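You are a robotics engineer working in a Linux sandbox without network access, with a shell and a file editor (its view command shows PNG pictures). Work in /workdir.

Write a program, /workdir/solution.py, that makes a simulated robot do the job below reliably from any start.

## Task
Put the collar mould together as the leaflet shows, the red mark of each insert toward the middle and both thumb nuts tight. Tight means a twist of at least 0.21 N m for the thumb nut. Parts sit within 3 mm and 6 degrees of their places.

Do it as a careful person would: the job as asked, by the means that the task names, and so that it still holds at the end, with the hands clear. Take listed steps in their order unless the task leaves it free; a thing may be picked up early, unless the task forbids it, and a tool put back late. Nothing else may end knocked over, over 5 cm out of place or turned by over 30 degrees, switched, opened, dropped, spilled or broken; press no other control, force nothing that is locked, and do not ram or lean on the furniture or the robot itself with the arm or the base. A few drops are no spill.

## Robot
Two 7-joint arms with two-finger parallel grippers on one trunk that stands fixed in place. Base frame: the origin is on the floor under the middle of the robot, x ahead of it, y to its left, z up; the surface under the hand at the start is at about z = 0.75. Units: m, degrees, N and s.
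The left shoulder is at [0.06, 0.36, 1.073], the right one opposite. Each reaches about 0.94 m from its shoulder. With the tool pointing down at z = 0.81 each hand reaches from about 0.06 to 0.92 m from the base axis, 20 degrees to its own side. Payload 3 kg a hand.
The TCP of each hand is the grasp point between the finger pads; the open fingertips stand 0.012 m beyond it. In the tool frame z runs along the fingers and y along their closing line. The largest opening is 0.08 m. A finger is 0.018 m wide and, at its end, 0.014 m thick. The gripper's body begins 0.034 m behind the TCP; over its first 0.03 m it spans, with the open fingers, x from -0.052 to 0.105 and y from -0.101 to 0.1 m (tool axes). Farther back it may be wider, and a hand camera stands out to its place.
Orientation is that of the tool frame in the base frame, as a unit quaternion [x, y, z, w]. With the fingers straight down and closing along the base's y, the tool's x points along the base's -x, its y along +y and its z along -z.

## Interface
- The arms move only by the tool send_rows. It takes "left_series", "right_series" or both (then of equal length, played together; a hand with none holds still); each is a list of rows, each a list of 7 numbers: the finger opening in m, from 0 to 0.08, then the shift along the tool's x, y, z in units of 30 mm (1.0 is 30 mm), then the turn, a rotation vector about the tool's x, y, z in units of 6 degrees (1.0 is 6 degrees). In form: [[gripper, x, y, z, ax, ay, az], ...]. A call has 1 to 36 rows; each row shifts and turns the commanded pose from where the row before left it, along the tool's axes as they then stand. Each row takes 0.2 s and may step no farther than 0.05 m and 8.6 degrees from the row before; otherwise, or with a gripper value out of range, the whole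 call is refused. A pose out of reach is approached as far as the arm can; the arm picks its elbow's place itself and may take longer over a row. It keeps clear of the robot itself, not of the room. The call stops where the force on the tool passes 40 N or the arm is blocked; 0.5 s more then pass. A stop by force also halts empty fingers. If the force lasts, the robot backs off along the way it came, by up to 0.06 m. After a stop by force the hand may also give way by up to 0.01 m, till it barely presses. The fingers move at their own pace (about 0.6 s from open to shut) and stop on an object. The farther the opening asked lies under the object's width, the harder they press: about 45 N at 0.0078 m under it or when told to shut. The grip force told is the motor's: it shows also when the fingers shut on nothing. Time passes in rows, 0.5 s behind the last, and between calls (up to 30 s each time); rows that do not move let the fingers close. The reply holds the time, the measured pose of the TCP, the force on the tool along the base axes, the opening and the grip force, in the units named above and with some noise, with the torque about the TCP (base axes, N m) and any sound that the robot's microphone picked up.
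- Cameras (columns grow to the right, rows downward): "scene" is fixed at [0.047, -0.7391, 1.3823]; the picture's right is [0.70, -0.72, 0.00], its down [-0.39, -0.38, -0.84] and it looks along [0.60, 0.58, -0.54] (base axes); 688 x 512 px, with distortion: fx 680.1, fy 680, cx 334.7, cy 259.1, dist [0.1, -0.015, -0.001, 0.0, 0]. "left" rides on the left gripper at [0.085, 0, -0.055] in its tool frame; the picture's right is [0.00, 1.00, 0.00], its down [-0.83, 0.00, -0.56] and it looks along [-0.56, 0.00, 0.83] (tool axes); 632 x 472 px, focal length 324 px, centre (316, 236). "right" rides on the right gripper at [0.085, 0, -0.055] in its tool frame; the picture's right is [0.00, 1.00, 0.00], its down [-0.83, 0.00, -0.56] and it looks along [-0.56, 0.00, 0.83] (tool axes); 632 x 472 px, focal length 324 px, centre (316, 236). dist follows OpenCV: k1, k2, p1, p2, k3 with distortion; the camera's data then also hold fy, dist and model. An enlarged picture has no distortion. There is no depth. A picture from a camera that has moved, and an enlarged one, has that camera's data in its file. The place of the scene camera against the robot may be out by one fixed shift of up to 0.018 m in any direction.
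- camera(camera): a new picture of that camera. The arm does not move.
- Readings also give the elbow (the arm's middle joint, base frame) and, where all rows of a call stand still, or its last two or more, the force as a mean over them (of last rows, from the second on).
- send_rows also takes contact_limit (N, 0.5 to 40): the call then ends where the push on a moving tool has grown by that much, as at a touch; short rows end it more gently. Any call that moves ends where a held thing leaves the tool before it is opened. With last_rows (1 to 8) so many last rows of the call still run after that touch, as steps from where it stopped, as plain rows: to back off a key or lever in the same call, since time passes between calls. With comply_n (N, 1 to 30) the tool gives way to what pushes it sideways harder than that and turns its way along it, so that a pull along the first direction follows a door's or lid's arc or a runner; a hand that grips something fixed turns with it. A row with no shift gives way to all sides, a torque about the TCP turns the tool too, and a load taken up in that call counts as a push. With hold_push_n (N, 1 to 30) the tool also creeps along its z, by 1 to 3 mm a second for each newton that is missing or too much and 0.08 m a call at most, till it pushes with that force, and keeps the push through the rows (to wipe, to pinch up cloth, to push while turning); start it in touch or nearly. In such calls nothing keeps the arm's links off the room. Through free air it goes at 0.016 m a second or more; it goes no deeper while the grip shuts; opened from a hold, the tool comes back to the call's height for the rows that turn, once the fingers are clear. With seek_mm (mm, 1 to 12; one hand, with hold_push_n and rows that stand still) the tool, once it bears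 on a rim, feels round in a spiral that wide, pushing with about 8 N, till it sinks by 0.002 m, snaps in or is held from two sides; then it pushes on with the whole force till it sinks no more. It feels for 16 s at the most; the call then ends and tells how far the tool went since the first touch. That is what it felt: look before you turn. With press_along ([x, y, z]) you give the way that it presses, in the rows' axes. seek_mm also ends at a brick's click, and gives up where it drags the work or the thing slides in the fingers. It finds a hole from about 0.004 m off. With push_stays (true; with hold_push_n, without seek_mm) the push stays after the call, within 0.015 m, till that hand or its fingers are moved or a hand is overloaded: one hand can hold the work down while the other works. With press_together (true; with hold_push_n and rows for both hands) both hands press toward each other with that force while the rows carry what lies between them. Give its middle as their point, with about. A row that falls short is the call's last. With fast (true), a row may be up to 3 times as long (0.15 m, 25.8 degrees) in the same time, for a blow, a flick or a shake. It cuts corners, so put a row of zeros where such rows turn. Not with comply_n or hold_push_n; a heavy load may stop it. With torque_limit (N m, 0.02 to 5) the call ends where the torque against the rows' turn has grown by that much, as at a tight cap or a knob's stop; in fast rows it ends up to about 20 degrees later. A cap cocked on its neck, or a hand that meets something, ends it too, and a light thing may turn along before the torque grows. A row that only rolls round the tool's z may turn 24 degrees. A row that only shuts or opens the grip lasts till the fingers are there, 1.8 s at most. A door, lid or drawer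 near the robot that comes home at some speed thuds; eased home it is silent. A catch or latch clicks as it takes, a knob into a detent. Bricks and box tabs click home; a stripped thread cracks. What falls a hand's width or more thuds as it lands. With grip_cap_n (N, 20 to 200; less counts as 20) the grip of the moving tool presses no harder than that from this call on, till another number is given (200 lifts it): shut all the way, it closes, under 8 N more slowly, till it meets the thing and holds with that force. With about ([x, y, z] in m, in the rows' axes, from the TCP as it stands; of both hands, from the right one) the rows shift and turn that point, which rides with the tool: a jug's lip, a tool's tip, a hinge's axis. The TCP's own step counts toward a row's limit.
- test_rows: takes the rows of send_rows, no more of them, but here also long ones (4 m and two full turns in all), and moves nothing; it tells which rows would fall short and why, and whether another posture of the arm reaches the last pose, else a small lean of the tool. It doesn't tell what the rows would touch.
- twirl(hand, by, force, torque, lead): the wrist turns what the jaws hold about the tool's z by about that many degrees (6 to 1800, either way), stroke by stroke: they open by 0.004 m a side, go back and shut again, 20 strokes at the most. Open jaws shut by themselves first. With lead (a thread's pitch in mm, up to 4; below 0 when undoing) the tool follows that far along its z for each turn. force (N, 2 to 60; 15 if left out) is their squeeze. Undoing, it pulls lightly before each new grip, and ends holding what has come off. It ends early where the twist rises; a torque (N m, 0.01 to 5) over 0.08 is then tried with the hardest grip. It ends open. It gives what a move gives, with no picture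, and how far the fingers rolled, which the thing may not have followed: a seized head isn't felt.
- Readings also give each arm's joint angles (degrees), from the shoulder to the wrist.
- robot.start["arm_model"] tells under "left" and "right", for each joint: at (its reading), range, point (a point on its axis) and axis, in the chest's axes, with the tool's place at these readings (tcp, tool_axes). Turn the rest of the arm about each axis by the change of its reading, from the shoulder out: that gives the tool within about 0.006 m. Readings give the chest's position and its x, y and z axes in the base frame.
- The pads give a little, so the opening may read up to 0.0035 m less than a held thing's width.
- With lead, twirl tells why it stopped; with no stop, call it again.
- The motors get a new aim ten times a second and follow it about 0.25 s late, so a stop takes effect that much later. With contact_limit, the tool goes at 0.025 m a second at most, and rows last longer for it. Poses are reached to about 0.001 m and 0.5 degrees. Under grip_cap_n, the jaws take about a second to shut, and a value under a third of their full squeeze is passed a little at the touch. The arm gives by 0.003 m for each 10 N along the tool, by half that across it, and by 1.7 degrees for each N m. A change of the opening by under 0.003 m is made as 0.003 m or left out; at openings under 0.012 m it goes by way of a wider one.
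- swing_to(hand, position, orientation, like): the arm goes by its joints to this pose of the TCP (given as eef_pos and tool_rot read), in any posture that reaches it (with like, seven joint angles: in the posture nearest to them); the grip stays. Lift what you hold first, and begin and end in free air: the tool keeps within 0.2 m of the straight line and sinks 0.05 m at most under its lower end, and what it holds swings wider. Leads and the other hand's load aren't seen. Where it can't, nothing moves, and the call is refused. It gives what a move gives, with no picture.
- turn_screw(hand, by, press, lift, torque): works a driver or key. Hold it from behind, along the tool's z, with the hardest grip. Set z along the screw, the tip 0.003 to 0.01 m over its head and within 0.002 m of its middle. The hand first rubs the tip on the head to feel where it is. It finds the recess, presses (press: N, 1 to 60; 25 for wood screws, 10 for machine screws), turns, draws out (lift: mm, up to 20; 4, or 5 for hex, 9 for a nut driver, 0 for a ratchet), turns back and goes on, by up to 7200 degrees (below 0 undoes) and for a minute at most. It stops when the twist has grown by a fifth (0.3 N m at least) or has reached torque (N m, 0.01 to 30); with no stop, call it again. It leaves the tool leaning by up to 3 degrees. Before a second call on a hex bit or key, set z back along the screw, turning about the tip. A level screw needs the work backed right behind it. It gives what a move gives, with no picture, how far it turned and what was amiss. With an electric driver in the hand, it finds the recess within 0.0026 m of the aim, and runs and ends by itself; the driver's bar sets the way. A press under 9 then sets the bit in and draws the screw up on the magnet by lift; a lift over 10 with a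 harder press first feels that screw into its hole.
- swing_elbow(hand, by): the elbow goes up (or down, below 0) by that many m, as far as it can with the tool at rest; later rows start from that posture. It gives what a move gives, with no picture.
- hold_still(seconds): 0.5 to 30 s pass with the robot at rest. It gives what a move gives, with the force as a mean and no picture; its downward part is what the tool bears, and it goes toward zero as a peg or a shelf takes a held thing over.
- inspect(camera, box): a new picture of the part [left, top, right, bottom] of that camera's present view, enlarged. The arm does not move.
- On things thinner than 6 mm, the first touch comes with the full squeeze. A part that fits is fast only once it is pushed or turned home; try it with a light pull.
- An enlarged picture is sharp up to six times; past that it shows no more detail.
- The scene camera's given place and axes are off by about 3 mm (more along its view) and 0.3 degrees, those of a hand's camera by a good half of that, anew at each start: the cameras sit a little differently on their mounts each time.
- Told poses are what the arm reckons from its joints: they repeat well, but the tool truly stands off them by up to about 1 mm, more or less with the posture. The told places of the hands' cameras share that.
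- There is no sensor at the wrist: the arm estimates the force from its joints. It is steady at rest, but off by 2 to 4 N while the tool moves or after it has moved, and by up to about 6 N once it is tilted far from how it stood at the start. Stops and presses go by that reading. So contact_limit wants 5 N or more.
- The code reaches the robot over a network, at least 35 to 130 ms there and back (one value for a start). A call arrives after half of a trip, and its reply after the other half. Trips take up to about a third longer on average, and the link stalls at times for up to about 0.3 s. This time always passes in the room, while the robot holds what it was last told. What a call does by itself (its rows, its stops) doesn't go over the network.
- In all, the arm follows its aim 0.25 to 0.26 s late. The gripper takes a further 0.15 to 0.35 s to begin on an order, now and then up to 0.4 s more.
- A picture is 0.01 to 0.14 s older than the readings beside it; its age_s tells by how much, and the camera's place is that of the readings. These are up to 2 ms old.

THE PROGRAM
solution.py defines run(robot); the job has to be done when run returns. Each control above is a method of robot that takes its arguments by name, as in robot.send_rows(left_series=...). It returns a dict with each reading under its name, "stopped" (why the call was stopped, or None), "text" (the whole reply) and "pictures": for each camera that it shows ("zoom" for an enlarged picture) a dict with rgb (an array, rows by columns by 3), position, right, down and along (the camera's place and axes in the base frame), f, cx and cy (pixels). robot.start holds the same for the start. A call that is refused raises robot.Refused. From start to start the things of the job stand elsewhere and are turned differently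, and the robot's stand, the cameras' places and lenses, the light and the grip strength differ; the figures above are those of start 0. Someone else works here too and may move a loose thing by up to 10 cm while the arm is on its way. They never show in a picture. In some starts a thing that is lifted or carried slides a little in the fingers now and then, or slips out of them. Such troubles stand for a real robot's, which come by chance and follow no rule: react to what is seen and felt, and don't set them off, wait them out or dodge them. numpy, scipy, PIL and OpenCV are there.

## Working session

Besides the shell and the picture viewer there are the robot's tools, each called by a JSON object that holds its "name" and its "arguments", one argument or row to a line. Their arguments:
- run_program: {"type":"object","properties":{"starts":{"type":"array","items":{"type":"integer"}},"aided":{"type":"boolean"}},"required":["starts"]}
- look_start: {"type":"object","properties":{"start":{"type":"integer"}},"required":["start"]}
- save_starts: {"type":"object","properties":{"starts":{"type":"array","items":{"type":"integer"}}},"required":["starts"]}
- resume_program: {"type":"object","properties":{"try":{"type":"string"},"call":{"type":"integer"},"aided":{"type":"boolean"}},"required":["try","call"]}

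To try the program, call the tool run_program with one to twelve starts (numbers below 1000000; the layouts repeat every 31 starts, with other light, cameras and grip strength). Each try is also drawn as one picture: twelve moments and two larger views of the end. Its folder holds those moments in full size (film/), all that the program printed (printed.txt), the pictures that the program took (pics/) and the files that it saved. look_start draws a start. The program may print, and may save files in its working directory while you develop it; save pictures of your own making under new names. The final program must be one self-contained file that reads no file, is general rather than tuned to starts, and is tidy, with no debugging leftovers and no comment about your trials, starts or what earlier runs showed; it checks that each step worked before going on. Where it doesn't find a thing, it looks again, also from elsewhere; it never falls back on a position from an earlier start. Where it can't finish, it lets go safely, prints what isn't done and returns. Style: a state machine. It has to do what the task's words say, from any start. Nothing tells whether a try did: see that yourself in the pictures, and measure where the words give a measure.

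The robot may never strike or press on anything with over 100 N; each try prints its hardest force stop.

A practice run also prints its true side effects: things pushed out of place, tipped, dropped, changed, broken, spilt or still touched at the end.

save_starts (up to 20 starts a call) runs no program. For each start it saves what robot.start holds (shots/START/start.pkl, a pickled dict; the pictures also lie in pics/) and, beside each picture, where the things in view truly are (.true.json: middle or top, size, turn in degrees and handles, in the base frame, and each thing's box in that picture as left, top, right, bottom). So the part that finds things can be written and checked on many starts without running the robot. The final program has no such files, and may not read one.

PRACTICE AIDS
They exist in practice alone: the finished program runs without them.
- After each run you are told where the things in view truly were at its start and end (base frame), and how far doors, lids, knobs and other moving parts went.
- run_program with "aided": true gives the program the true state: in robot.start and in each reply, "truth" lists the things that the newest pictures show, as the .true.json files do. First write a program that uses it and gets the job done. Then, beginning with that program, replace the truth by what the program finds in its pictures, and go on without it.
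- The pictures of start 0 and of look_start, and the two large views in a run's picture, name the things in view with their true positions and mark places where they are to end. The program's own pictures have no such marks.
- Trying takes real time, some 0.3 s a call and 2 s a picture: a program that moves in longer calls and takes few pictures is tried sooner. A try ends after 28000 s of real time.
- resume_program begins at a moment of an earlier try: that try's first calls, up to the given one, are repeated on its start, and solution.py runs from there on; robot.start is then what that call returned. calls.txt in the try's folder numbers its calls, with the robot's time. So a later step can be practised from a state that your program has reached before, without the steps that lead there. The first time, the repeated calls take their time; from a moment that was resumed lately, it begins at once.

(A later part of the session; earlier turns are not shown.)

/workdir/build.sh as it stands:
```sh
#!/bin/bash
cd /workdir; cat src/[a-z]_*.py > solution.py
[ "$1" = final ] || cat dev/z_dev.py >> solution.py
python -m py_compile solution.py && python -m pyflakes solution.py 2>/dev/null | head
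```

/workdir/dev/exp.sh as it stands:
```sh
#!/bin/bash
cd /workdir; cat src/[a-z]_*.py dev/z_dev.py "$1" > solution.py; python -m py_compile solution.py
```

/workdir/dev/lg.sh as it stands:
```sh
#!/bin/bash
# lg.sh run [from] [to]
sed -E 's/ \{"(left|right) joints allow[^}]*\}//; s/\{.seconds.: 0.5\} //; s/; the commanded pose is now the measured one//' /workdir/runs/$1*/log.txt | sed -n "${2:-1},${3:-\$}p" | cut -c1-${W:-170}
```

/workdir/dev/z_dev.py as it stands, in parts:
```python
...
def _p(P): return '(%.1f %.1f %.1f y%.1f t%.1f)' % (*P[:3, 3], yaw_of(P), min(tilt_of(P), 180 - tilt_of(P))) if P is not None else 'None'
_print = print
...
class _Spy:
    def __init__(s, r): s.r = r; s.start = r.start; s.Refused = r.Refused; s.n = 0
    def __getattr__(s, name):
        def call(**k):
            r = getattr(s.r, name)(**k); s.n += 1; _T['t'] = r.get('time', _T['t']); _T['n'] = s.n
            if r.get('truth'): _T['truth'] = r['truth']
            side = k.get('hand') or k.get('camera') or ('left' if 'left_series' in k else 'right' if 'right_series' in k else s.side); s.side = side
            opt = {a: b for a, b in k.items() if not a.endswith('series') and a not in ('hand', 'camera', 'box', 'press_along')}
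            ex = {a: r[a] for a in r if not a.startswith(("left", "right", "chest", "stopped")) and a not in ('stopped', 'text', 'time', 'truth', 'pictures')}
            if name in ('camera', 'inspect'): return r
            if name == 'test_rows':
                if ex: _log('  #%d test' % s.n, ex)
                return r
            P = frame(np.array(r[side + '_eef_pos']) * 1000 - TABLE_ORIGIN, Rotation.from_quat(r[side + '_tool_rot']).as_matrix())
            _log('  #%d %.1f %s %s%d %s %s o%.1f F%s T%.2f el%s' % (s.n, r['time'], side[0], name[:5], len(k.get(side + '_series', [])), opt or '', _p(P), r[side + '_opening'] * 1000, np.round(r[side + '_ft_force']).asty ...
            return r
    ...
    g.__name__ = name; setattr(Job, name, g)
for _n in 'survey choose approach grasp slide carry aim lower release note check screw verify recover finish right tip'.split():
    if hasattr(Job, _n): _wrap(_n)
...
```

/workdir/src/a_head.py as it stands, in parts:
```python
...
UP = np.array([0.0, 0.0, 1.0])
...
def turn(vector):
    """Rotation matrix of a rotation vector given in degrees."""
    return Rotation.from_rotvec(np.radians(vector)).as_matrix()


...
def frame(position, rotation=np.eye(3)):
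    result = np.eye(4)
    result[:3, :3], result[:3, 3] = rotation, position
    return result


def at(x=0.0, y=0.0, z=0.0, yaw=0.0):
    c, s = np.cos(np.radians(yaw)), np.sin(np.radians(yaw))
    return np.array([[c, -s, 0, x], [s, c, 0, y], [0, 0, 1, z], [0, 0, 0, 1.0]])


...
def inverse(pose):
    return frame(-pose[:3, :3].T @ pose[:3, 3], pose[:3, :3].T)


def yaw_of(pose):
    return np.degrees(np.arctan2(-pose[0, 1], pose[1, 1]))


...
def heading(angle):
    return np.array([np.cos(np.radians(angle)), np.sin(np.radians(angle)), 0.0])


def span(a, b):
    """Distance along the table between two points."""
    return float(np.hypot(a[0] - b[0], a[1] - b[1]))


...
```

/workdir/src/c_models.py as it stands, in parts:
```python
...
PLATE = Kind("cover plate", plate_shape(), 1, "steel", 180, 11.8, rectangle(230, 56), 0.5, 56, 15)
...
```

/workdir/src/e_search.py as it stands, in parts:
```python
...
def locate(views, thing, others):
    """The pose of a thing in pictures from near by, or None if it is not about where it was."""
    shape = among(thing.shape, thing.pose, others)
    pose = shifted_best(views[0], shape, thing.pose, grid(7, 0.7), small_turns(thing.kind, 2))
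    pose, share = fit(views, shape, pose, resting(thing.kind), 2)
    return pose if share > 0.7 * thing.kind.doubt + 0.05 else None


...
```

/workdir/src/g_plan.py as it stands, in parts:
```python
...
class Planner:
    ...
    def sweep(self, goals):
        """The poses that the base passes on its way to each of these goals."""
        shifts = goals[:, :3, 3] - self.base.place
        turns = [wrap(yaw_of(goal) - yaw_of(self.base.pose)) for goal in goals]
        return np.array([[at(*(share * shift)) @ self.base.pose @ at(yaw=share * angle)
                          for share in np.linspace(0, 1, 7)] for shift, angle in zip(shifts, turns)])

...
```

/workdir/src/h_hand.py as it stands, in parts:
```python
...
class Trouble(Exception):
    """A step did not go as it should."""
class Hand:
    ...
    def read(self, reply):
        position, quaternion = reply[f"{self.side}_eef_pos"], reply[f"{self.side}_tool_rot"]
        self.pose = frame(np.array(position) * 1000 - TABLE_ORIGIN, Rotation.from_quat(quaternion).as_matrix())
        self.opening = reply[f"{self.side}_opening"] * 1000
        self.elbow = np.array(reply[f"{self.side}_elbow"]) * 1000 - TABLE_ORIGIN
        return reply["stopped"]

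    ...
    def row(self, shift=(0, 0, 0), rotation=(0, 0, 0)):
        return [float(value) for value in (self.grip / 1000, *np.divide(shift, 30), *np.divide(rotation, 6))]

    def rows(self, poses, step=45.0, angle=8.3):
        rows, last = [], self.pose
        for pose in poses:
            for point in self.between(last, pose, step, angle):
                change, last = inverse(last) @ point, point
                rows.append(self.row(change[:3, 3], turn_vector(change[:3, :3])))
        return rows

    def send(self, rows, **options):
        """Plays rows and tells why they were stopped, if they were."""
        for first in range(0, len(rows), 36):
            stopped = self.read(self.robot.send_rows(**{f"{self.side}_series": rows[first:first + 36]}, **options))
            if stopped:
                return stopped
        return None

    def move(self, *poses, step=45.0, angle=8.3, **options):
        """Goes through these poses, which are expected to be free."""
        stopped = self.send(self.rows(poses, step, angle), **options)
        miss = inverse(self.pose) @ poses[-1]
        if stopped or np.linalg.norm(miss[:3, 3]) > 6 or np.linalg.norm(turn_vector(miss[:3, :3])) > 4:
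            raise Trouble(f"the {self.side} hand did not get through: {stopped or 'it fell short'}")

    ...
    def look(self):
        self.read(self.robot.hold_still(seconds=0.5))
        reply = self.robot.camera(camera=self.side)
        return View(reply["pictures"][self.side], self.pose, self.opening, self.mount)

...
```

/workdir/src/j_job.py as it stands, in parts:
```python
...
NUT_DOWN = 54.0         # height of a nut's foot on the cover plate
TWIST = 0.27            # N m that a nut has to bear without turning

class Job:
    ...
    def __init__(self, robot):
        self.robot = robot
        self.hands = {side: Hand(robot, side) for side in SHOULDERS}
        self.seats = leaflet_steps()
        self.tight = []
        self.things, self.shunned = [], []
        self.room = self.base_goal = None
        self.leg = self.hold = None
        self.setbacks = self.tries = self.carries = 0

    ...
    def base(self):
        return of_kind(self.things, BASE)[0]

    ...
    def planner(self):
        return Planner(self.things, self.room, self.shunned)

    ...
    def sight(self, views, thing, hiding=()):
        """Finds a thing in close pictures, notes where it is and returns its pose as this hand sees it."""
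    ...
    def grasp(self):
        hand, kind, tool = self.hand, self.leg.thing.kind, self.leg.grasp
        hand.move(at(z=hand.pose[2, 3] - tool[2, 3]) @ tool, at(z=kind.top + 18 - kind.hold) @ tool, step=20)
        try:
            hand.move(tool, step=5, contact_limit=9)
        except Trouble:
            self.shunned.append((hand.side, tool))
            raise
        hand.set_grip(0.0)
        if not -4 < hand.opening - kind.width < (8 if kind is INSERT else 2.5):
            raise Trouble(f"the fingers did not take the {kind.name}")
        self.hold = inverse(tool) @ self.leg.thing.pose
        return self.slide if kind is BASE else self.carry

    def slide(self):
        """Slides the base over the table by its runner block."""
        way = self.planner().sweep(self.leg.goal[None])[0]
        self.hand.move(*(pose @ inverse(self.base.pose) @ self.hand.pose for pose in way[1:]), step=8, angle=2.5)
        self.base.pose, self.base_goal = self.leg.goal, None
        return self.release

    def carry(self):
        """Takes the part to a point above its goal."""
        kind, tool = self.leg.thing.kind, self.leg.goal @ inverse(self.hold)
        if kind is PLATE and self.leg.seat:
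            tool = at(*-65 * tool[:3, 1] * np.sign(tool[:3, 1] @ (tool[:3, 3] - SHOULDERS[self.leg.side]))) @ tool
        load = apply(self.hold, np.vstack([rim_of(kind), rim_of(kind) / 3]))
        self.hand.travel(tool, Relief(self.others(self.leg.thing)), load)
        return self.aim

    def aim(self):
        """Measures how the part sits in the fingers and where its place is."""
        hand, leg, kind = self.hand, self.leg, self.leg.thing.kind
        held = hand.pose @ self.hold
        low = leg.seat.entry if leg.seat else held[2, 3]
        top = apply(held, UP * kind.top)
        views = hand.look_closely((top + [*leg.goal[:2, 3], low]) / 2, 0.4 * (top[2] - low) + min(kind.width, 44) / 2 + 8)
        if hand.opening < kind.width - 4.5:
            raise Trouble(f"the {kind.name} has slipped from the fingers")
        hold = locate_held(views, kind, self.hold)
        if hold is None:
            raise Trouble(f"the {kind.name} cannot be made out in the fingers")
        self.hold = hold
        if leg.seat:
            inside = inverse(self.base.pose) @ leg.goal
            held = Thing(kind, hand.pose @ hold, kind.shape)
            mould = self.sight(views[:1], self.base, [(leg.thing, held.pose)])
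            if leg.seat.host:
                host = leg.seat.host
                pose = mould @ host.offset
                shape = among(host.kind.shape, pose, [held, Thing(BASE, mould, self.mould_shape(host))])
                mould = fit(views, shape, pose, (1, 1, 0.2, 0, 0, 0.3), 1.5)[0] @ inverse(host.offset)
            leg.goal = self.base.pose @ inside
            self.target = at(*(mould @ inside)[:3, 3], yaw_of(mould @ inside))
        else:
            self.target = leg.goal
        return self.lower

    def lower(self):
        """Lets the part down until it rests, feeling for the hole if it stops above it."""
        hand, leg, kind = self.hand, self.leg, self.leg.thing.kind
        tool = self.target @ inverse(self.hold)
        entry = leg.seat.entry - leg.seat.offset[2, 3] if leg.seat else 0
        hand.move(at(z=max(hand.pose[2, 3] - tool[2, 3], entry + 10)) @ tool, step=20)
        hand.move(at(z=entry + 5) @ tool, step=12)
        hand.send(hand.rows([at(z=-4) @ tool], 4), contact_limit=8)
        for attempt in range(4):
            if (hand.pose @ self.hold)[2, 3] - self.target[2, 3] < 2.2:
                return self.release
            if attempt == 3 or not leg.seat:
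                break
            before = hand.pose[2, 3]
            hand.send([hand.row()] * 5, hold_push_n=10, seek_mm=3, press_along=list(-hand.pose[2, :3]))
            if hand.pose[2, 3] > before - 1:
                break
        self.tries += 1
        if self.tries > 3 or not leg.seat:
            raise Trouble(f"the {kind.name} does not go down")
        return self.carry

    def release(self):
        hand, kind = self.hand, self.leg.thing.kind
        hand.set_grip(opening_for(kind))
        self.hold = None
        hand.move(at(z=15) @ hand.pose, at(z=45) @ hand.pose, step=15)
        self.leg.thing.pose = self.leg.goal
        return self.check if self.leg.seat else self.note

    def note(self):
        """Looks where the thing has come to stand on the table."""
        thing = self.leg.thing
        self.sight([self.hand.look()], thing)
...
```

```bash
cd /workdir && python - <<'E'
import re
p='src/j_job.py'; s=open(p).read()
a=s.index('    def slide(self):'); b=s.index('    def carry(self):')
s=s[:a]+'''    def shift(self):
        """Lifts the base just off the table by its runner block and sets it down at its goal."""
        hand = self.hand
        way = [pose @ inverse(self.base.pose) @ hand.pose for pose in self.planner().sweep(self.leg.goal[None])[0]]
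        hand.move(at(z=BASE_LIFT) @ way[0], step=3)
        hand.move(*(at(z=BASE_LIFT) @ tool for tool in way[1:]), step=10, angle=3)
        hand.move(way[-1], step=3)
        self.base.pose, self.base_goal = self.leg.goal, None
        return self.release

'''+s[b:]
s=s.replace('self.slide if kind','self.shift if kind').replace('TWIST = 0.27 ','BASE_LIFT = 9.0\nTWIST = 0.27 ')
a=s.index('    def lower(self):'); b=s.index('    def release(self):')
s=s[:a]+'''    def lower(self):
        """Lets the part down until it rests, feeling for the hole if it stops above it."""
        hand, leg, kind = self.hand, self.leg, self.leg.thing.kind
        tool = self.target @ inverse(self.hold)
        entry = leg.seat.entry - leg.seat.offset[2, 3] if leg.seat else 0

        def height():
            return (hand.pose @ self.hold)[2, 3] - self.target[2, 3]

        hand.move(at(z=max(height(), entry + 10)) @ tool, step=20)
        around = [(1.3 + 0.4 * self.tries) * heading(angle + 30 * self.tries) for angle in (0, 180, 60, 240, 120, 300)]
        for offset in [UP * 0] + around * (kind is PLATE):
            hand.move(at(*offset[:2], entry + 7) @ tool, step=12)
            hand.move(at(*offset[:2], entry + 4) @ tool, step=12)
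            hand.send(hand.rows([at(*offset[:2], -4) @ tool], 4), contact_limit=8)
            if not leg.seat or height() < entry - 3:
                break
        for _ in range(3 if leg.seat and (kind is not PLATE or height() < entry - 3) else 0):
            before = height()
            if before < 2.2:
                break
            feel = {} if kind is PLATE else {"seek_mm": 3}
            hand.send([hand.row()] * 5, hold_push_n=10, press_along=list(-hand.pose[2, :3]), **feel)
            if height() > before - 1:
                break
        if height() < 2.2:
            return self.release
        self.tries += 1
        if self.tries > 3 or not leg.seat:
            raise Trouble(f"the {kind.name} does not go down")
        return self.carry

'''+s[b:]
s=s.replace('''            mould = self.sight(views[:1], self.base, [(leg.thing, held.pose)])
''','''            before = self.base.pose
            mould = self.sight(views[:1], self.base, [(leg.thing, held.pose)])
            if kind is PLATE and span(mould[:3, 3], before[:3, 3]) < 2.5:
                mould = at(*(mould + before)[:3, 3] / 2, yaw_of(mould + before))
''')
s=s.replace('self.leg = self.hold = None','self.leg = self.hold = self.target = None')
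open(p,'w').write(s)
p='src/h_hand.py'; s=open(p).read()
s=s.replace('''        stopped = self.send(self.rows(poses, step, angle), **options)
        miss''','''        stopped = self.send(self.rows(poses, step, angle), **options)
        if stopped and "blocked" in stopped and len(poses) == 1:
            stopped = self.send(self.rows(poses, step / 2, angle / 2), **options)
        miss''')
open(p,'w').write(s)
p='src/e_search.py'; s=open(p).read()
s=s.replace('share > 0.7 * thing.kind.doubt + 0.05','share > thing.kind.doubt + 0.1')
open(p,'w').write(s)
E
sed -i 's/grasp slide carry/grasp shift carry/' dev/z_dev.py; ./build.sh
```

```text
(no output)
```

{"name": "run_program", "arguments": {
  "starts": [0,8,3,4]
}}

```text
start 0: the program ran to its end; ended at 207 s after 199 calls; force stops 5, the hardest at 52 N; side effects: mould cover is still touched; picture: runs/018_start0/film.png
truly, at the start (base frame, m): mould base middle [0.618, -0.022, 0.785], turned -171.0 degrees; cavity insert middle [0.708, 0.147, 0.763], turned -9.0 degrees; core pin middle [0.574, -0.211, 0.774], turned -67.0 degrees; guide pin middle [0.652, -0.431, 0.77], turned 163.0 degrees; cavity insert middle [0.631, 0.192, 0.763], turned 97.0 degrees; core pin middle [0.59, -0.246, 0.774], turned -67.0 degrees; guide pin middle [0.73, -0.332, 0.77], turned 75.0 degrees; cover plate middle [0.522, 0.239, 0.756], turned -98.0 degrees; sprue bush middle [0.617, -0.54, 0.761], turned -39.0 degrees; thumb nut middle [0.493, -0.287, 0.759], turned 87.0 degrees; thumb nut middle [0.603, -0.449, 0.759], turned -137.0 degrees; pin block middle [0.607, -0.288, 0.758], turned -67.0 degrees; leaflet middle [0.865, -0.107, 0.883], turned -91.0 degrees
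truly, at the end (base frame, m): mould base middle [0.541, 0.137, 0.785], turned -83.0 degrees; cavity insert middle [0.545, 0.101, 0.779], turned 97.0 degrees; core pin middle [0.546, 0.101, 0.786], turned 15.0 degrees; guide pin middle [0.551, 0.063, 0.786], turned -116.0 degrees; cavity insert middle [0.537, 0.173, 0.779], turned -83.0 degrees; core pin middle [0.537, 0.173, 0.786], turned 16.0 degrees; guide pin middle [0.532, 0.21, 0.786], turned 156.0 degrees; cover plate middle [0.392, -0.37, 1.147], turned -180.0 degrees; sprue bush middle [0.617, -0.54, 0.761], turned -39.0 degrees; thumb nut middle [0.493, -0.287, 0.759], turned 87.0 degrees; thumb nut middle [0.603, -0.449, 0.759], turned -137.0 degrees
cavity insert in place
cavity insert in place
core pin in place
core pin in place
guide pin in place
guide pin in place
aim: the mould base is not where it was
recover: the right hand did not get through: it fell short
recover: the right hand did not get through: stopped in row 2 (right hand): the force on the tool passed its limit at 40 N (the readings are from after the stop); the commanded pose is now the measured one
recover: the right hand did not get through: stopped in row 1 (right hand): the force on the tool passed its limit at 52 N (the readings are from after the stop); the commanded pose is now the measured one
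recover: the right hand did not get through: it fell short
recover: the right hand did not get through: stopped in row 1 (right hand): the force on the tool passed its limit at 43 N (the readings are from after the stop); the commanded pose is now the measured one
recover: the right hand did not get through: it fell short
recover: the right hand did not get through: stopped in row 1 (right hand): the force on the tool passed its limit at 49 N (the readings are from after the stop); the commanded pose is now the measured one
recover: the right hand did not get through: it fell short
recover: the right hand did not get through: stopped in row 1 (right hand): the force on the tool passed its limit at 50 N (the readings are from after the stop); the commanded pose is now the measured one
recover: the right hand did not get through: it fell short
finish: the right hand did not get through: it fell short
not done: cover plate, sprue bush, thumb nut, thumb nut, tightening a nut, tightening a nut
t=207

start 8: the program ran to its end; ended at 245 s after 172 calls; force stops 1, the hardest at 40 N; side effects: none; picture: runs/018_start8/film.png
truly, at the start (base frame, m): mould base middle [0.745, -0.02, 0.785], turned -163.0 degrees; cavity insert middle [0.752, 0.147, 0.763], turned 174.0 degrees; core pin middle [0.818, -0.245, 0.774], turned -84.0 degrees; guide pin middle [0.647, -0.31, 0.77], turned -71.0 degrees; cavity insert middle [0.821, 0.366, 0.763], turned -131.0 degrees; core pin middle [0.822, -0.284, 0.774], turned -84.0 degrees; guide pin middle [0.746, -0.321, 0.77], turned 62.0 degrees; cover plate middle [0.654, 0.236, 0.756], turned -94.0 degrees; sprue bush middle [0.807, -0.171, 0.761], turned 30.0 degrees; thumb nut middle [0.754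, -0.174, 0.759], turned 23.0 degrees; thumb nut middle [0.68, -0.232, 0.759], turned -18.0 degrees; pin block middle [0.826, -0.329, 0.758], turned -84.0 degrees
truly, at the end (base frame, m): mould base middle [0.742, -0.022, 0.785], turned -163.0 degrees; cavity insert middle [0.752, 0.147, 0.763], turned 174.0 degrees; core pin middle [0.818, -0.245, 0.774], turned -84.0 degrees; guide pin middle [0.647, -0.31, 0.77], turned -71.0 degrees; cavity insert middle [0.821, 0.366, 0.763], turned -131.0 degrees; core pin middle [0.822, -0.284, 0.774], turned -84.0 degrees; guide pin middle [0.746, -0.321, 0.77], turned 62.0 degrees; cover plate middle [0.654, 0.236, 0.756], turned -94.0 degrees; sprue bush middle [0.807, -0.171, 0.761], turned 30.0 degrees; thumb nut middle [0.754, -0.174, 0.759], turned 23.0 degrees; thumb nut middle [0.68, -0.232, 0.759], turned -18.0 degrees
shift: the right hand did not get through: it fell short
survey: the right hand did not get through: it fell short
shift: the right hand did not get through: it fell short
survey: the right hand did not get through: it fell short
shift: the right hand did not get through: it fell short
survey: the right hand did not get through: it fell short
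shift: the right hand did not get through: it fell short
survey: the right hand did not get through: it fell short
shift: the right hand did not get through: it fell short
survey: the right hand did not get through: it fell short
shift: the right hand did not get through: it fell short
finish: the right hand did not get through: stopped in row 1 (right hand): the force on the tool passed its limit at 40 N (the readings are from after the stop); the commanded pose is now the measured one
not done: cavity insert, cavity insert, core pin, core pin, guide pin, guide pin, cover plate, sprue bush, thumb nut, thumb nut, tightening a nut, tightening a nut
t=245

start 3: the program ran to its end; ended at 561 s after 426 calls; force stops 0; side effects: none; picture: runs/018_start3/film.png
truly, at the start (base frame, m): mould base middle [0.672, -0.081, 0.785], turned -90.0 degrees; cavity insert middle [0.561, -0.081, 0.763], turned -19.0 degrees; core pin middle [0.685, -0.272, 0.774], turned -90.0 degrees; guide pin middle [0.741, -0.415, 0.77], turned 92.0 degrees; cavity insert middle [0.697, 0.126, 0.763], turned -121.0 degrees; core pin middle [0.685, -0.311, 0.774], turned -90.0 degrees; guide pin middle [0.827, -0.366, 0.77], turned 14.0 degrees; cover plate middle [0.773, 0.293, 0.756], turned 26.0 degrees; sprue bush middle [0.763, -0.181, 0.761], turned 80.0 degrees; thumb nut middle [0.604, -0.24, 0.759], turned -23.0 degrees; thumb nut middle [0.537, -0.378, 0.759], turned -35.0 degrees; pin block middle [0.685, -0.356, 0.758], turned -90.0 degrees
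truly, at the end (base frame, m): mould base middle [0.728, -0.084, 0.785], turned -87.0 degrees; cavity insert middle [0.73, -0.12, 0.779], turned 93.0 degrees; core pin middle [0.73, -0.12, 0.786], turned -87.0 degrees; guide pin middle [0.732, -0.158, 0.786], turned 104.0 degrees; cavity insert middle [0.726, -0.048, 0.779], turned -87.0 degrees; core pin middle [0.726, -0.048, 0.786], turned -87.0 degrees; guide pin middle [0.724, -0.01, 0.786], turned 17.0 degrees; cover plate middle [0.777, 0.298, 0.756], turned 26.0 degrees; sprue bush middle [0.794, -0.18, 0.761], turned 80.0 degrees; thumb nut middle [0.604, -0.24, 0.759], turned -23.0 degrees; thumb nut middle [0.537, -0.378, 0.759], turned -35.0 degrees; leaflet middle [0.913, -0.086, 0.883], turned -92.0 degrees; pin block middle [0.685, -0.356, 0.758], turned -90.0 degrees
carry: the right hand did not get through: stopped in row 3 (right hand): the held thing left the tool; the commanded pose is now the measured one
cavity insert in place
cavity insert in place
choose: the left hand did not get through: stopped in row 15 (left hand): the arm was blocked; the commanded pose is now the measured one
core pin in place
core pin in place
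guide pin in place
guide pin in place
aim: the mould base is not where it was
aim: the mould base is not where it was
aim: the mould base is not where it was
recover: the left hand did not get through: stopped in row 9 (left hand): the held thing left the tool; the commanded pose is now the measured one
not found: sprue bush
^^^^^^^^^^^^^^^^^^
  File "solution.py", line 923, in filling
    return np.min([table[np.arange(len(seats)), list(order)].sum(0) for order in orders], 0)
           ~~~~~~^^^^^^^^^^^^^^^^^^^^^^^^^^^^^^^^^^^^^^^^^^^^^^^^^^^^^^^^^^^^^^^^^^^^^^^^^^^
    return _wrapreduction(a, np.minimum, 'min', axis, None, out,
                          keepdims=keepdims, initial=initial, where=where)
    return ufunc.reduce(obj, axis, dtype, out, **passkwargs)
           ~~~~~~~~~~~~^^^^^^^^^^^^^^^^^^^^^^^^^^^^^^^^^^^^^
ValueError: zero-size array to reduction operation minimum which has no identity

t=561

start 4: the program ran to its end; ended at 646 s after 572 calls; force stops 0; side effects: mould cover is still touched; picture: runs/018_start4/film.png
truly, at the start (base frame, m): mould base middle [0.597, 0.012, 0.785], turned -35.0 degrees; cavity insert middle [0.633, 0.332, 0.763], turned 50.0 degrees; core pin middle [0.701, -0.209, 0.774], turned -102.0 degrees; guide pin middle [0.609, -0.22, 0.77], turned -16.0 degrees; cavity insert middle [0.559, 0.447, 0.763], turned 66.0 degrees; core pin middle [0.693, -0.247, 0.774], turned -102.0 degrees; guide pin middle [0.628, -0.135, 0.77], turned 114.0 degrees; cover plate middle [0.603, 0.224, 0.756], turned -16.0 degrees; sprue bush middle [0.718, -0.15, 0.761], turned 31.0 degrees; thumb nut middle [0.529, -0.14, 0.759], turned -57.0 degrees; thumb nut middle [0.579, -0.365, 0.759], turned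 129.0 degrees; pin block middle [0.683, -0.291, 0.758], turned -102.0 degrees
truly, at the end (base frame, m): mould base middle [0.537, -0.1, 0.785], turned -20.0 degrees; cavity insert middle [0.503, -0.087, 0.779], turned -20.0 degrees; core pin middle [0.503, -0.087, 0.786], turned -80.0 degrees; guide pin middle [0.467, -0.075, 0.786], turned 10.0 degrees; cavity insert middle [0.571, -0.111, 0.779], turned 160.0 degrees; core pin middle [0.571, -0.112, 0.786], turned -78.0 degrees; guide pin middle [0.607, -0.124, 0.786], turned 151.0 degrees; cover plate middle [0.389, 0.371, 1.135], turned 0.0 degrees; sprue bush middle [0.718, -0.15, 0.761], turned 31.0 degrees; thumb nut middle [0.52, -0.161, 0.759], turned -66.0 degrees; thumb nut middle [0.579, -0.365, 0.759], turned 129.0 degrees
cavity insert in place
carry: the left hand did not get through: stopped in row 3 (left hand): the held thing left the tool; the commanded pose is now the measured one
cavity insert in place
core pin in place
core pin in place
guide pin in place
guide pin in place
aim: the mould base is not where it was
recover: the left hand did not get through: it fell short
aim: the mould base is not where it was
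aim: the mould base is not where it was
aim: the mould base is not where it was
recover: the left hand did not get through: stopped in row 5 (left hand): the held thing left the tool; the commanded pose is now the measured one
aim: the mould base is not where it was
aim: the mould base is not where it was
recover: the left hand did not get through: stopped in row 5 (left hand): the held thing left the tool; the commanded pose is now the measured one
aim: the mould base is not where it was
not done: cover plate, sprue bush, thumb nut, thumb nut, tightening a nut, tightening a nut
t=646
```

```bash
cd /workdir && dev/lg.sh 018_start8 | grep -A12 "^GRASP" | grep -v hold_0 | head -14; echo; dev/lg.sh 018_start0 | grep -E "leg |SHIFT|things" | cut -c1-150; n=$(grep -n "leg cover plate" runs/018_start0/log.txt | head -1 | cut -d: -f1); dev/lg.sh 018_start0 $n | grep -v -e hold_0 | head -24; dev/lg.sh 018_start0 | grep -A5 "^SHIFT"
```

```text
GRASP t=46 call 25
  #26 47.9 r send_4  (745.8 -20.5 46.1 y17.2 t0.5) o29.6 F[0 0 1] T0.14 el[ 347 -230  408]  
  #27 48.7 r send_1 {'contact_limit': 9} (744.8 -20.8 42.6 y16.8 t0.3) o29.6 F[0 0 1] T0.01 el[ 348 -229  404]  
  #28 49.8 r send_1  (745.0 -20.8 42.9 y16.9 t0.3) o16.0 F[0 0 1] T0.06 el[ 348 -229  404]  
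SHIFT t=50 call 28
  #29 51.2 r send_4  (745.0 -20.8 42.9 y17.0 t0.5) o16.0 F[  9   4 -15] T0.05 el[ 348 -229  405]  
PRINT shift: the right hand did not get through: it fell short
RECOVER t=51 call 29
  #30 52.5 r send_1  (745.0 -20.7 43.0 y17.0 t0.3) o30.0 F[0 0 1] T-0.03 el[ 348 -229  404]  
SURVEY t=52 call 30
  #31 55.0 l send_9  (705.3 159.9 325.1 y0.2 t7.8) o80.0 F[0 0 0] T-0.15 el[276 304 562]  
  #34 57.5 r send_1  (744.5 -21.1 75.4 y17.0 t0.1) o79.6 F[-2  0  0] T-0.07 el[ 343 -232  425]  
--
GRASP t=84 call 53

  things ['moul(618.9 -21.3 0.0 y9.1 t0.0)', 'pin (608.5 -287.5 0.0 y113.4 t0.0)', 'leaf(771.0 -104.1 0.0 y-90.8 t0.0)', 'cove(521.5 239.3 0.0 y82.5 t
  leg cavity insert left cost 0.2 grasp (707.5 148.0 28.0 y-9.9 t0.0) goal (583.1 -27.0 16.0 y9.1 t0.0) seat
  leg cavity insert left cost 0.3 grasp (630.6 192.8 28.0 y-82.9 t0.0) goal (654.3 -15.5 16.0 y-170.9 t0.0) seat
  leg core pin right cost 0.0 grasp (575.0 -210.5 44.0 y68.4 t0.0) goal (582.1 -27.3 16.0 y114.1 t0.0) seat
  leg core pin right cost 0.0 grasp (590.7 -246.4 44.0 y68.4 t0.0) goal (654.3 -15.4 16.0 y113.8 t0.0) seat
  leg guide pin right cost 0.1 grasp (653.2 -431.5 37.0 y15.0 t0.0) goal (544.8 -32.4 16.0 y-6.3 t0.0) seat
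  leg guide pin right cost 0.1 grasp (730.8 -332.8 37.0 y15.0 t0.0) goal (692.3 -10.2 16.0 y-6.3 t0.0) seat
  leg cover plate right cost 0.3 grasp (521.5 239.3 15.0 y82.5 t0.0) goal (618.2 -21.4 42.0 y8.8 t0.0) seat
  leg cover plate right cost 0.3 grasp (521.5 239.3 15.0 y82.5 t0.0) goal (618.2 -21.4 42.0 y8.8 t0.0) seat
APPROACH t=157 call 155
  #156 159.3 r send_9  (520.8 238.2 77.8 y83.0 t0.3) o75.5 F[ 0 -1  1] T-0.31 el[ 276 -141  433]  
  #157 160.1 r send_1  (520.8 240.7 60.2 y82.0 t0.2) o75.5 F[ 0 -1  2] T-0.15 el[ 278 -138  421]  
    fit v[44, 45] n356 (522.8 239.8 -0.3 y82.3 t0.0) moved [-0.1  0.4 -0.3] share 0.96
GRASP t=161 call 160
  #161 162.5 r send_3  (523.0 239.7 30.5 y82.5 t0.2) o75.5 F[-1 -1  1] T-0.38 el[ 282 -134  402]  
  #162 163.8 r send_4 {'contact_limit': 9} (523.3 240.0 13.9 y82.5 t0.2) o75.5 F[1 0 2] T-0.24 el[ 282 -130  391]  
  #163 165.5 r send_1  (523.2 240.0 14.0 y82.5 t0.2) o55.9 F[0 0 2] T-0.23 el[ 282 -130  391]  
CARRY t=166 call 163
  #164 167.6 r send_4  (524.2 239.9 96.5 y82.5 t0.2) o55.9 F[ 0 -1 -4] T-0.24 el[ 274 -142  438]  
  #165 170.0 r send_9  (626.4 -85.6 95.3 y8.8 t0.3) o55.9 F[ 0  0 -3] T-0.31 el[ 275 -263  549]  
  #166 170.9 r send_2  (628.7 -85.7 67.9 y8.8 t0.3) o55.9 F[ 0 -1 -2] T-0.35 el[ 287 -258  535]  
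AIM t=171 call 166
    fit v[46, 47] n356 (628.3 -85.7 53.8 y8.6 t0.5) moved [-0.1  0.   0.6] share 0.97
    fit v[46] n1638 (619.0 -20.6 -0.3 y8.5 t0.0) moved [ 0.2  0.1 -0.3] share 0.80
  hold [ 0.1  0.  14.1] axis [ 0.2 -0.2] target (618.6 -21.0 41.9 y8.6 t0.0) tool (618.8 -20.9 56.0 y8.8 t0.3)
LOWER t=172 call 169
  #170 173.6 r send_4  (619.3 -21.4 94.1 y8.3 t0.3) o55.9 F[ 1 -1 -4] T-0.30 el[ 278 -238  533]  
  #171 174.3 r send_1  (618.4 -20.1 90.7 y9.3 t0.4) o55.9 F[ 1  0 -3] T-0.22 el[ 278 -236  532]  
  #172 175.1 r send_1  (618.8 -20.7 88.6 y8.6 t0.4) o55.9 F[ 1  0 -2] T-0.18 el[ 280 -237  531]  
  #173 176.4 r send_10 {'contact_limit': 8} (618.6 -21.2 84.2 y8.6 t0.5) o55.9 F[ 0  1 -2] T-0.11 el[ 281 -236  529] stopped in row 4 (right hand): the force on the tool 
  #174 177.1 r send_1  (620.1 -21.4 90.5 y9.1 t0.6) o55.9 F[ 0  0 -5] T-0.28 el[ 279 -236  531]  
  #175 177.8 r send_1  (620.0 -20.6 88.4 y8.6 t0.3) o55.9 F[-1 -1 -2] T-0.03 el[ 280 -236  530]  
```

View /workdir/runs/018_start0/film.png

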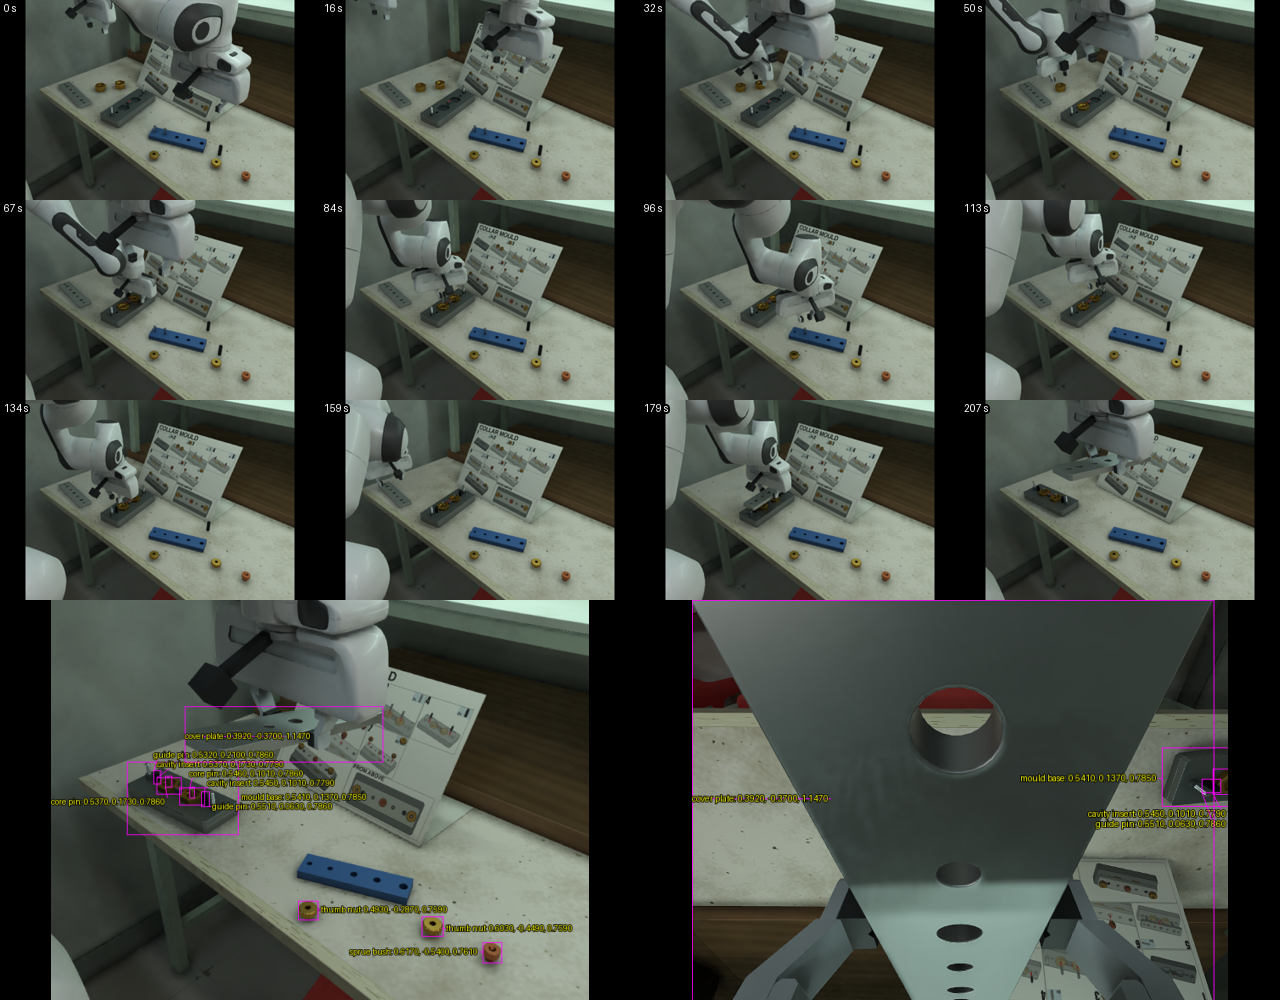

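```bash
cd /workdir && n=$(grep -n "#175 " runs/018_start0/log.txt | head -1 | cut -d: -f1); W=200 dev/lg.sh 018_start0 $n | grep -v -e hold_0 | head -26; echo; dev/lg.sh 018_start8 | grep -A3 "^SHIFT" | grep send; for s in 3 4; do dev/lg.sh 018_start$s | grep -A3 "^SHIFT" | grep send;  dev/lg.sh 018_start$s | grep -B3 "PRINT aim" | grep fit; done
```

```text
  #175 177.8 r send_1  (620.0 -20.6 88.4 y8.6 t0.3) o55.9 F[-1 -1 -2] T-0.03 el[ 280 -236  530]  
  #176 179.2 r send_10 {'contact_limit': 8} (620.6 -20.6 84.0 y8.6 t0.3) o55.9 F[ 0 -1 -2] T-0.43 el[ 282 -235  528] stopped in row 4 (right hand): the force on the tool changed by as much as was aske
  #177 179.9 r send_1  (616.5 -20.9 90.2 y9.1 t0.3) o55.9 F[ 1 -1 -4] T-0.20 el[ 278 -237  533]  
  #178 180.6 r send_1  (618.0 -21.1 88.4 y9.1 t0.3) o55.9 F[-1  0 -3] T-0.32 el[ 279 -236  531]  
  #179 182.7 r send_10 {'contact_limit': 8} (619.2 -20.5 71.3 y9.1 t0.6) o55.9 F[ 3  1 -4] T-0.09 el[ 286 -234  522] stopped in row 7 (right hand): the force on the tool changed by as much as was aske
  #180 184.2 r send_5 {'hold_push_n': 10} (619.3 -20.4 70.6 y8.9 t0.5) o55.9 F[0 0 7] T-0.21 el[ 287 -233  521]  
CARRY t=184 call 180
  #181 185.2 r send_2  (618.9 -20.4 89.8 y9.1 t0.3) o55.9 F[ 7  2 -6] T-0.21 el[ 279 -237  532]  
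  #182 186.1 r send_2  (625.2 -82.8 96.2 y9.2 t0.7) o56.6 F[-3  2 -4] T0.09 el[ 275 -262  548]  
  #183 187.3 r send_2  (624.4 -82.0 67.6 y10.3 t0.5) o55.9 F[-15   7  -1] T0.76 el[ 286 -257  535]  
AIM t=187 call 183
    fit v[48, 49] n356 (624.5 -81.8 53.7 y10.6 t5.4) moved [0.3 0.2 0.4] share 0.76
    fit v[48] n1638 (621.8 -25.7 -0.2 y11.2 t0.0) moved [-0.   0.5 -0.2] share 0.21
PRINT aim: the mould base is not where it was
RECOVER t=188 call 186
  #187 189.6 r send_2  (629.1 -81.7 106.0 y10.1 t0.5) o56.2 F[-1 10 -6] T0.69 el[ 273 -265  551]  
  #188 192.1 r send_9  (540.9 233.7 100.7 y79.1 t1.1) o56.6 F[ 4 -5 -2] T-0.86 el[ 278 -142  432]  
PRINT recover: the right hand did not get through: it fell short
RECOVER t=192 call 188
  #189 193.4 r send_2  (540.0 234.9 69.2 y79.1 t1.3) o57.0 F[ 4 -2  0] T-0.65 el[ 280 -139  419] stopped in row 2 (right hand): the force on the tool passed its limit at 40 N (the readings are from af
PRINT recover: the right hand did not get through: stopped in row 2 (right hand): the force on the tool passed its limit at 40 N (the readings are from after the stop)
RECOVER t=193 call 189
  #190 194.4 r send_1  (542.4 234.7 68.8 y78.4 t3.0) o56.2 F[ 1 -3  2] T-0.69 el[ 280 -140  424] stopped in row 1 (right hand): the force on the tool passed its limit at 52 N (the readings are from af
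PRINT recover: the right hand did not get through: stopped in row 1 (right hand): the force on the tool passed its limit at 52 N (the readings are from after the stop)
RECOVER t=194 call 190
  #191 196.1 r send_1  (532.8 240.0 55.8 y80.3 t1.0) o59.6 F[16 -4 21] T-1.65 el[ 281 -137  413]  {'stops so far': '2, the hardest at 52 N'}

  #29 51.2 r send_4  (745.0 -20.8 42.9 y17.0 t0.5) o16.0 F[  9   4 -15] T0.05 el[ 348 -229  405]  
  #57 88.4 r send_4  (744.8 -20.8 41.9 y17.0 t0.1) o16.0 F[  5   4 -14] T-0.05 el[ 348 -229  406]  
  #85 125.7 r send_4  (744.7 -21.0 42.1 y17.0 t0.1) o16.0 F[  7   7 -14] T0.14 el[ 347 -229  406]  
  #113 164.2 r send_4  (745.4 -20.9 42.4 y17.1 t0.2) o16.0 F[  6   4 -16] T-0.07 el[ 347 -229  407]  
  #141 202.5 r send_4  (745.5 -20.8 43.2 y17.0 t0.0) o16.0 F[  8   3 -16] T-0.06 el[ 347 -229  406]  
  #169 238.6 r send_4  (745.1 -20.8 42.2 y17.0 t0.1) o16.0 F[  7   4 -15] T0.00 el[ 347 -228  405]  
    fit v[60, 61] n356 (616.3 -82.7 50.6 y91.0 t0.1) moved [-0.   0.2 -2.5] share 0.98
    fit v[60] n1638 (686.9 -79.7 0.3 y92.1 t0.0) moved [-0.5  0.2  0.3] share 0.35
    fit v[70, 71] n356 (628.8 -85.2 53.6 y91.7 t0.2) moved [ 0.  -0.1  0. ] share 1.00
    fit v[70] n1638 (701.0 -80.6 -0.2 y92.9 t0.0) moved [ 0.6 -0.  -0.2] share 0.34
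    fit v[80, 81] n356 (643.3 -88.2 50.2 y93.2 t0.3) moved [ 0. -0. -0.] share 0.96
    fit v[80, 81] n356 (643.3 -88.2 50.2 y93.2 t0.4) moved [ 0. -0. -0.] share 0.95
    fit v[80] n1638 (705.0 -77.1 0.2 y91.5 t0.0) moved [0.  0.1 0.2] share 0.18
    fit v[54, 55] n356 (568.9 -43.3 49.6 y143.0 t4.8) moved [-0.7  0.5  0.6] share 0.47
    fit v[54, 55] n356 (568.1 -42.8 50.3 y142.9 t5.1) moved [-0.8  0.6  0.7] share 0.49
    fit v[54] n1638 (597.0 12.0 -0.0 y143.4 t0.0) moved [ 0.1 -0.2 -0. ] share 0.13
    fit v[64, 65] n356 (602.1 49.0 53.6 y159.7 t0.5) moved [ 0.1 -0.1 -0.4] share 0.96
    fit v[64] n1638 (575.6 -18.5 0.3 y156.7 t0.0) moved [-0.2 -0.1  0.3] share 0.25
    fit v[74, 75] n356 (601.7 30.2 53.1 y155.1 t0.1) moved [ 0.  -0.1  0.1] share 0.97
    fit v[74] n1638 (570.9 -35.4 -0.4 y156.3 t0.0) moved [ 0.  -0.1 -0.4] share 0.38
    fit v[84, 85] n356 (602.4 17.7 53.5 y149.6 t5.1) moved [ 0.7 -0.4 -0. ] share 0.97
    fit v[84] n1638 (566.1 -45.7 -0.4 y150.3 t0.0) moved [-0.1 -0.7 -0.4] share 0.45
    fit v[94, 95] n356 (601.9 5.9 53.4 y145.6 t0.2) moved [-0.1  0.1 -0.3] share 0.94
    fit v[94] n1638 (558.8 -55.4 -0.0 y144.9 t0.0) moved [-0.2 -0.4 -0. ] share 0.35
    fit v[104, 105] n356 (587.0 -1.6 53.0 y151.1 t3.8) moved [-0.5  0.3 -0.5] share 0.94
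    fit v[104] n1638 (549.5 -64.3 -0.2 y151.7 t0.0) moved [ 0.1  0.1 -0.2] share 0.26
    fit v[118, 119] n356 (573.5 -27.2 52.8 y152.2 t0.5) moved [-0.3  0.3 -0.5] share 0.96
    fit v[118] n1638 (539.9 -91.1 0.1 y155.1 t0.0) moved [-0.  -0.2  0.1] share 0.27
```

```bash
cd /workdir && n=$(grep -n "leg cover plate" runs/018_start3/log.txt | head -1 | cut -d: -f1); dev/lg.sh 018_start3 $n | grep -v -e hold_0 | head -16;  n=$(grep -n "leg cover plate" runs/018_start4/log.txt | head -1 | cut -d: -f1); dev/lg.sh 018_start4 $n | grep -v -e hold_0 | head -16; cat > dev/x2.py <<'E'

def _run(robot):
    h=Hand(robot,'right'); h.grip=0
    def st(s): _print(_p(h.pose),s)
    v=h.look(); robot.camera(camera='scene'); robot.inspect(camera='scene',box=[170,200,330,320]); robot.inspect(camera='right',box=[230,20,400,150])
    r=robot.send_rows(right_series=[h.row()]*5,hold_push_n=10,seek_mm=2); st(h.read(r)); _print(r['time'],r['text'][-300:])
    r=robot.send_rows(right_series=h.rows([frame([*h.pose[:2,3],52],h.pose[:3,:3])],4),contact_limit=8); st(h.read(r))
E
dev/exp.sh dev/x2.py
```

```text
  leg cover plate left cost 0.3 grasp (773.4 294.1 15.0 y-153.9 t0.0) goal (672.8 -81.6 42.0 y90.3 t0.0) seat
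APPROACH t=262 call 199
  #200 266.5 l send_19  (771.7 293.6 58.5 y-153.9 t0.5) o74.9 F[ 0 -1  0] T-0.22 el[348 306 467]  {'stops so far': 1}
    fit v[54, 55] n356 (772.9 293.3 -0.6 y26.1 t0.0) moved [-0.5 -0.1 -0.6] share 0.98
GRASP t=268 call 203
  #204 269.9 l send_3  (772.6 293.6 29.7 y-153.9 t0.0) o74.9 F[ 0 -1 -1] T-0.18 el[356 307 451]  {'stops so far': 1}
  #205 271.3 l send_4 {'contact_limit': 9} (772.5 294.1 14.7 y-153.9 t0.0) o74.9 F[ 0 -1 -1] T-0.22 el[360 307 442]  {'stops so far': 1}
  #206 273.0 l send_1  (772.5 294.1 14.7 y-154.0 t0.2) o55.7 F[-1 -1 -1] T-0.19 el[360 307 441]  {'stops so far': 1}
CARRY t=273 call 206
  #207 274.5 l send_4  (772.2 294.2 94.6 y-154.0 t0.3) o55.7 F[ 0 -2 -5] T-0.15 el[338 309 486]  {'stops so far': 1}
  #208 277.1 l send_10  (607.8 -81.8 95.4 y-90.3 t0.2) o55.7 F[ 0  0 -5] T-0.17 el[243 149 492]  {'stops so far': 1}
  #209 278.2 l send_2  (607.5 -82.5 68.0 y-89.4 t0.1) o55.7 F[ 0 -1 -6] T-0.17 el[249 144 478]  {'stops so far': 1}
AIM t=278 call 209
    fit v[56, 57] n356 (607.6 -82.2 53.0 y90.8 t0.4) moved [ 0.1  0.3 -0.5] share 0.99
    fit v[56] n1638 (672.8 -81.4 -0.4 y90.3 t0.0) moved [ 0.7 -0.5 -0.4] share 0.80
  hold [ 0.3  0.1 14.9] axis [-0.3 -0. ] target (672.8 -81.5 41.8 y90.3 t0.0) tool (672.7 -81.7 56.7 y-89.8 t0.3)
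  leg cover plate left cost 0.1 grasp (603.7 222.9 15.0 y-16.4 t0.0) goal (597.0 12.2 42.0 y144.8 t0.0) seat
APPROACH t=209 call 184
  #185 211.3 l send_10  (601.1 224.7 57.9 y-16.4 t0.8) o75.2 F[-2 -2  2] T0.06 el[261 264 562]  
    fit v[50, 51] n356 (603.4 224.1 -0.4 y163.5 t0.0) moved [ 0.4 -0.2 -0.4] share 1.00
GRASP t=212 call 188
  #189 213.8 l send_3  (604.2 223.8 29.7 y-16.6 t0.3) o75.2 F[-2 -2  2] T0.10 el[277 261 546]  
  #190 215.2 l send_4 {'contact_limit': 9} (602.9 224.2 14.4 y-16.6 t0.3) o75.2 F[ 0 -1  2] T0.00 el[284 259 538]  
  #191 216.8 l send_1  (603.0 224.2 14.3 y-16.4 t0.3) o55.7 F[1 0 2] T0.04 el[284 257 537]  
CARRY t=217 call 191
  #192 218.2 l send_4  (603.7 223.9 95.5 y-16.4 t0.3) o55.7 F[-2 -1 -4] T-0.10 el[242 275 580]  
  #193 220.0 l send_6  (560.0 -41.0 96.3 y-35.0 t0.5) o55.7 F[-1 -2 -4] T-0.05 el[233 191 542]  
  #194 220.9 l send_2  (559.3 -40.2 68.9 y-35.0 t0.2) o55.7 F[-2 -2 -2] T0.13 el[242 183 529]  
AIM t=221 call 194
    fit v[52, 53] n356 (559.4 -40.0 54.0 y145.0 t0.4) moved [-0.   0.   0.1] share 0.98
    fit v[52] n1638 (597.6 12.3 0.1 y144.9 t0.0) moved [-0.1  0.   0.1] share 0.81
  hold [ 0.   0.  14.5] axis [-0.2  0.2] target (597.3 12.2 42.0 y144.8 t0.0) tool (597.2 12.2 56.5 y-35.2 t0.3)
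```

{"name": "resume_program", "arguments": {
  "try": "018_start0",
  "call": 179
}}

```text
start 0: the program ran to its end; ended at 184 s after 1 calls; force stops 0; side effects: mould cover is still touched; picture: runs/019_start0/film.png
truly, at the start (base frame, m): mould base middle [0.618, -0.022, 0.785], turned -171.0 degrees; cavity insert middle [0.708, 0.147, 0.763], turned -9.0 degrees; core pin middle [0.574, -0.211, 0.774], turned -67.0 degrees; guide pin middle [0.652, -0.431, 0.77], turned 163.0 degrees; cavity insert middle [0.631, 0.192, 0.763], turned 97.0 degrees; core pin middle [0.59, -0.246, 0.774], turned -67.0 degrees; guide pin middle [0.73, -0.332, 0.77], turned 75.0 degrees; cover plate middle [0.522, 0.239, 0.756], turned -98.0 degrees; sprue bush middle [0.617, -0.54, 0.761], turned -39.0 degrees; thumb nut middle [0.493, -0.287, 0.759], turned 87.0 degrees; thumb nut middle [0.603, -0.449, 0.759], turned -137.0 degrees; pin block middle [0.607, -0.288, 0.758], turned -67.0 degrees; leaflet middle [0.865, -0.107, 0.883], turned -91.0 degrees
truly, at the end (base frame, m): mould base middle [0.617, -0.017, 0.785], turned -173.0 degrees; cavity insert middle [0.581, -0.022, 0.779], turned 8.0 degrees; guide pin middle [0.544, -0.027, 0.786], turned 155.0 degrees; cavity insert middle [0.652, -0.013, 0.779], turned -172.0 degrees; guide pin middle [0.69, -0.008, 0.787], turned 67.0 degrees; cover plate middle [0.618, -0.021, 0.814], turned -171.0 degrees; sprue bush middle [0.617, -0.54, 0.761], turned -39.0 degrees; thumb nut middle [0.493, -0.287, 0.759], turned 87.0 degrees; thumb nut middle [0.603, -0.449, 0.759], turned -137.0 degrees; leaflet middle [0.865, -0.107, 0.883], turned -91.0 degrees; pin block middle [0.607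, -0.288, 0.758], turned -67.0 degrees
Traceback (most recent call last):
  File "solution.py", line 1535, in run
    try: _run(_Spy(robot))
         ~~~~^^^^^^^^^^^^^
  File "solution.py", line 1542, in _run
    v=h.look(); robot.camera(camera='scene'); robot.inspect(camera='scene',box=[170,200,330,320]); robot.inspect(camera='right',box=[230,20,400,150])
  File "solution.py", line 1074, in look
    self.read(self.robot.hold_still(seconds=0.5))
              ~~~~~~~~~~~~~~~~~~~~~^^^^^^^^^^^^^
  File "solution.py", line 1499, in call
    P = frame(np.array(r[side + '_eef_pos']) * 1000 - TABLE_ORIGIN, Rotation.from_quat(r[side + '_tool_rot']).as_matrix())
                         ~~~~~^~~~~~~~~~~~
TypeError: unsupported operand type(s) for +: 'function' and 'str'

t=184
```

```bash
cd /workdir && sed -i "s/s.Refused = r.Refused; s.n = 0/s.Refused = r.Refused; s.n = 0; s.side = 'left'/; s/if 'right_series' in k else s.side)/if 'right_series' in k else s.side)/" dev/z_dev.py && cat > dev/x3.py <<'E'

def _run(robot):
    h=Hand(robot,'right'); h.grip=0; robot.side='right'
    def go(rows,**k):
        r=robot.send_rows(right_series=rows,**k); s=h.read(r); _print(_p(h.pose),'o%.1f'%h.opening,np.round(r['right_ft_force']),np.round(r['right_torque'],2).tolist(),s or '')
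    for i in range(7):
        go([h.row((0,0,-2))]*2)
        if h.pose[2,3]>47: break
    T=h.pose
    go(h.rows([at(-45,-30)@frame(T[:3,3],turn(UP*60)@T[:3,:3])],10,3))
    go([h.row((0,0,3))]*6)
    h.grip=30; go([h.row()]); go([h.row((0,0,-20))]*4)
E
dev/exp.sh dev/x3.py
```

```text
(no output)
```

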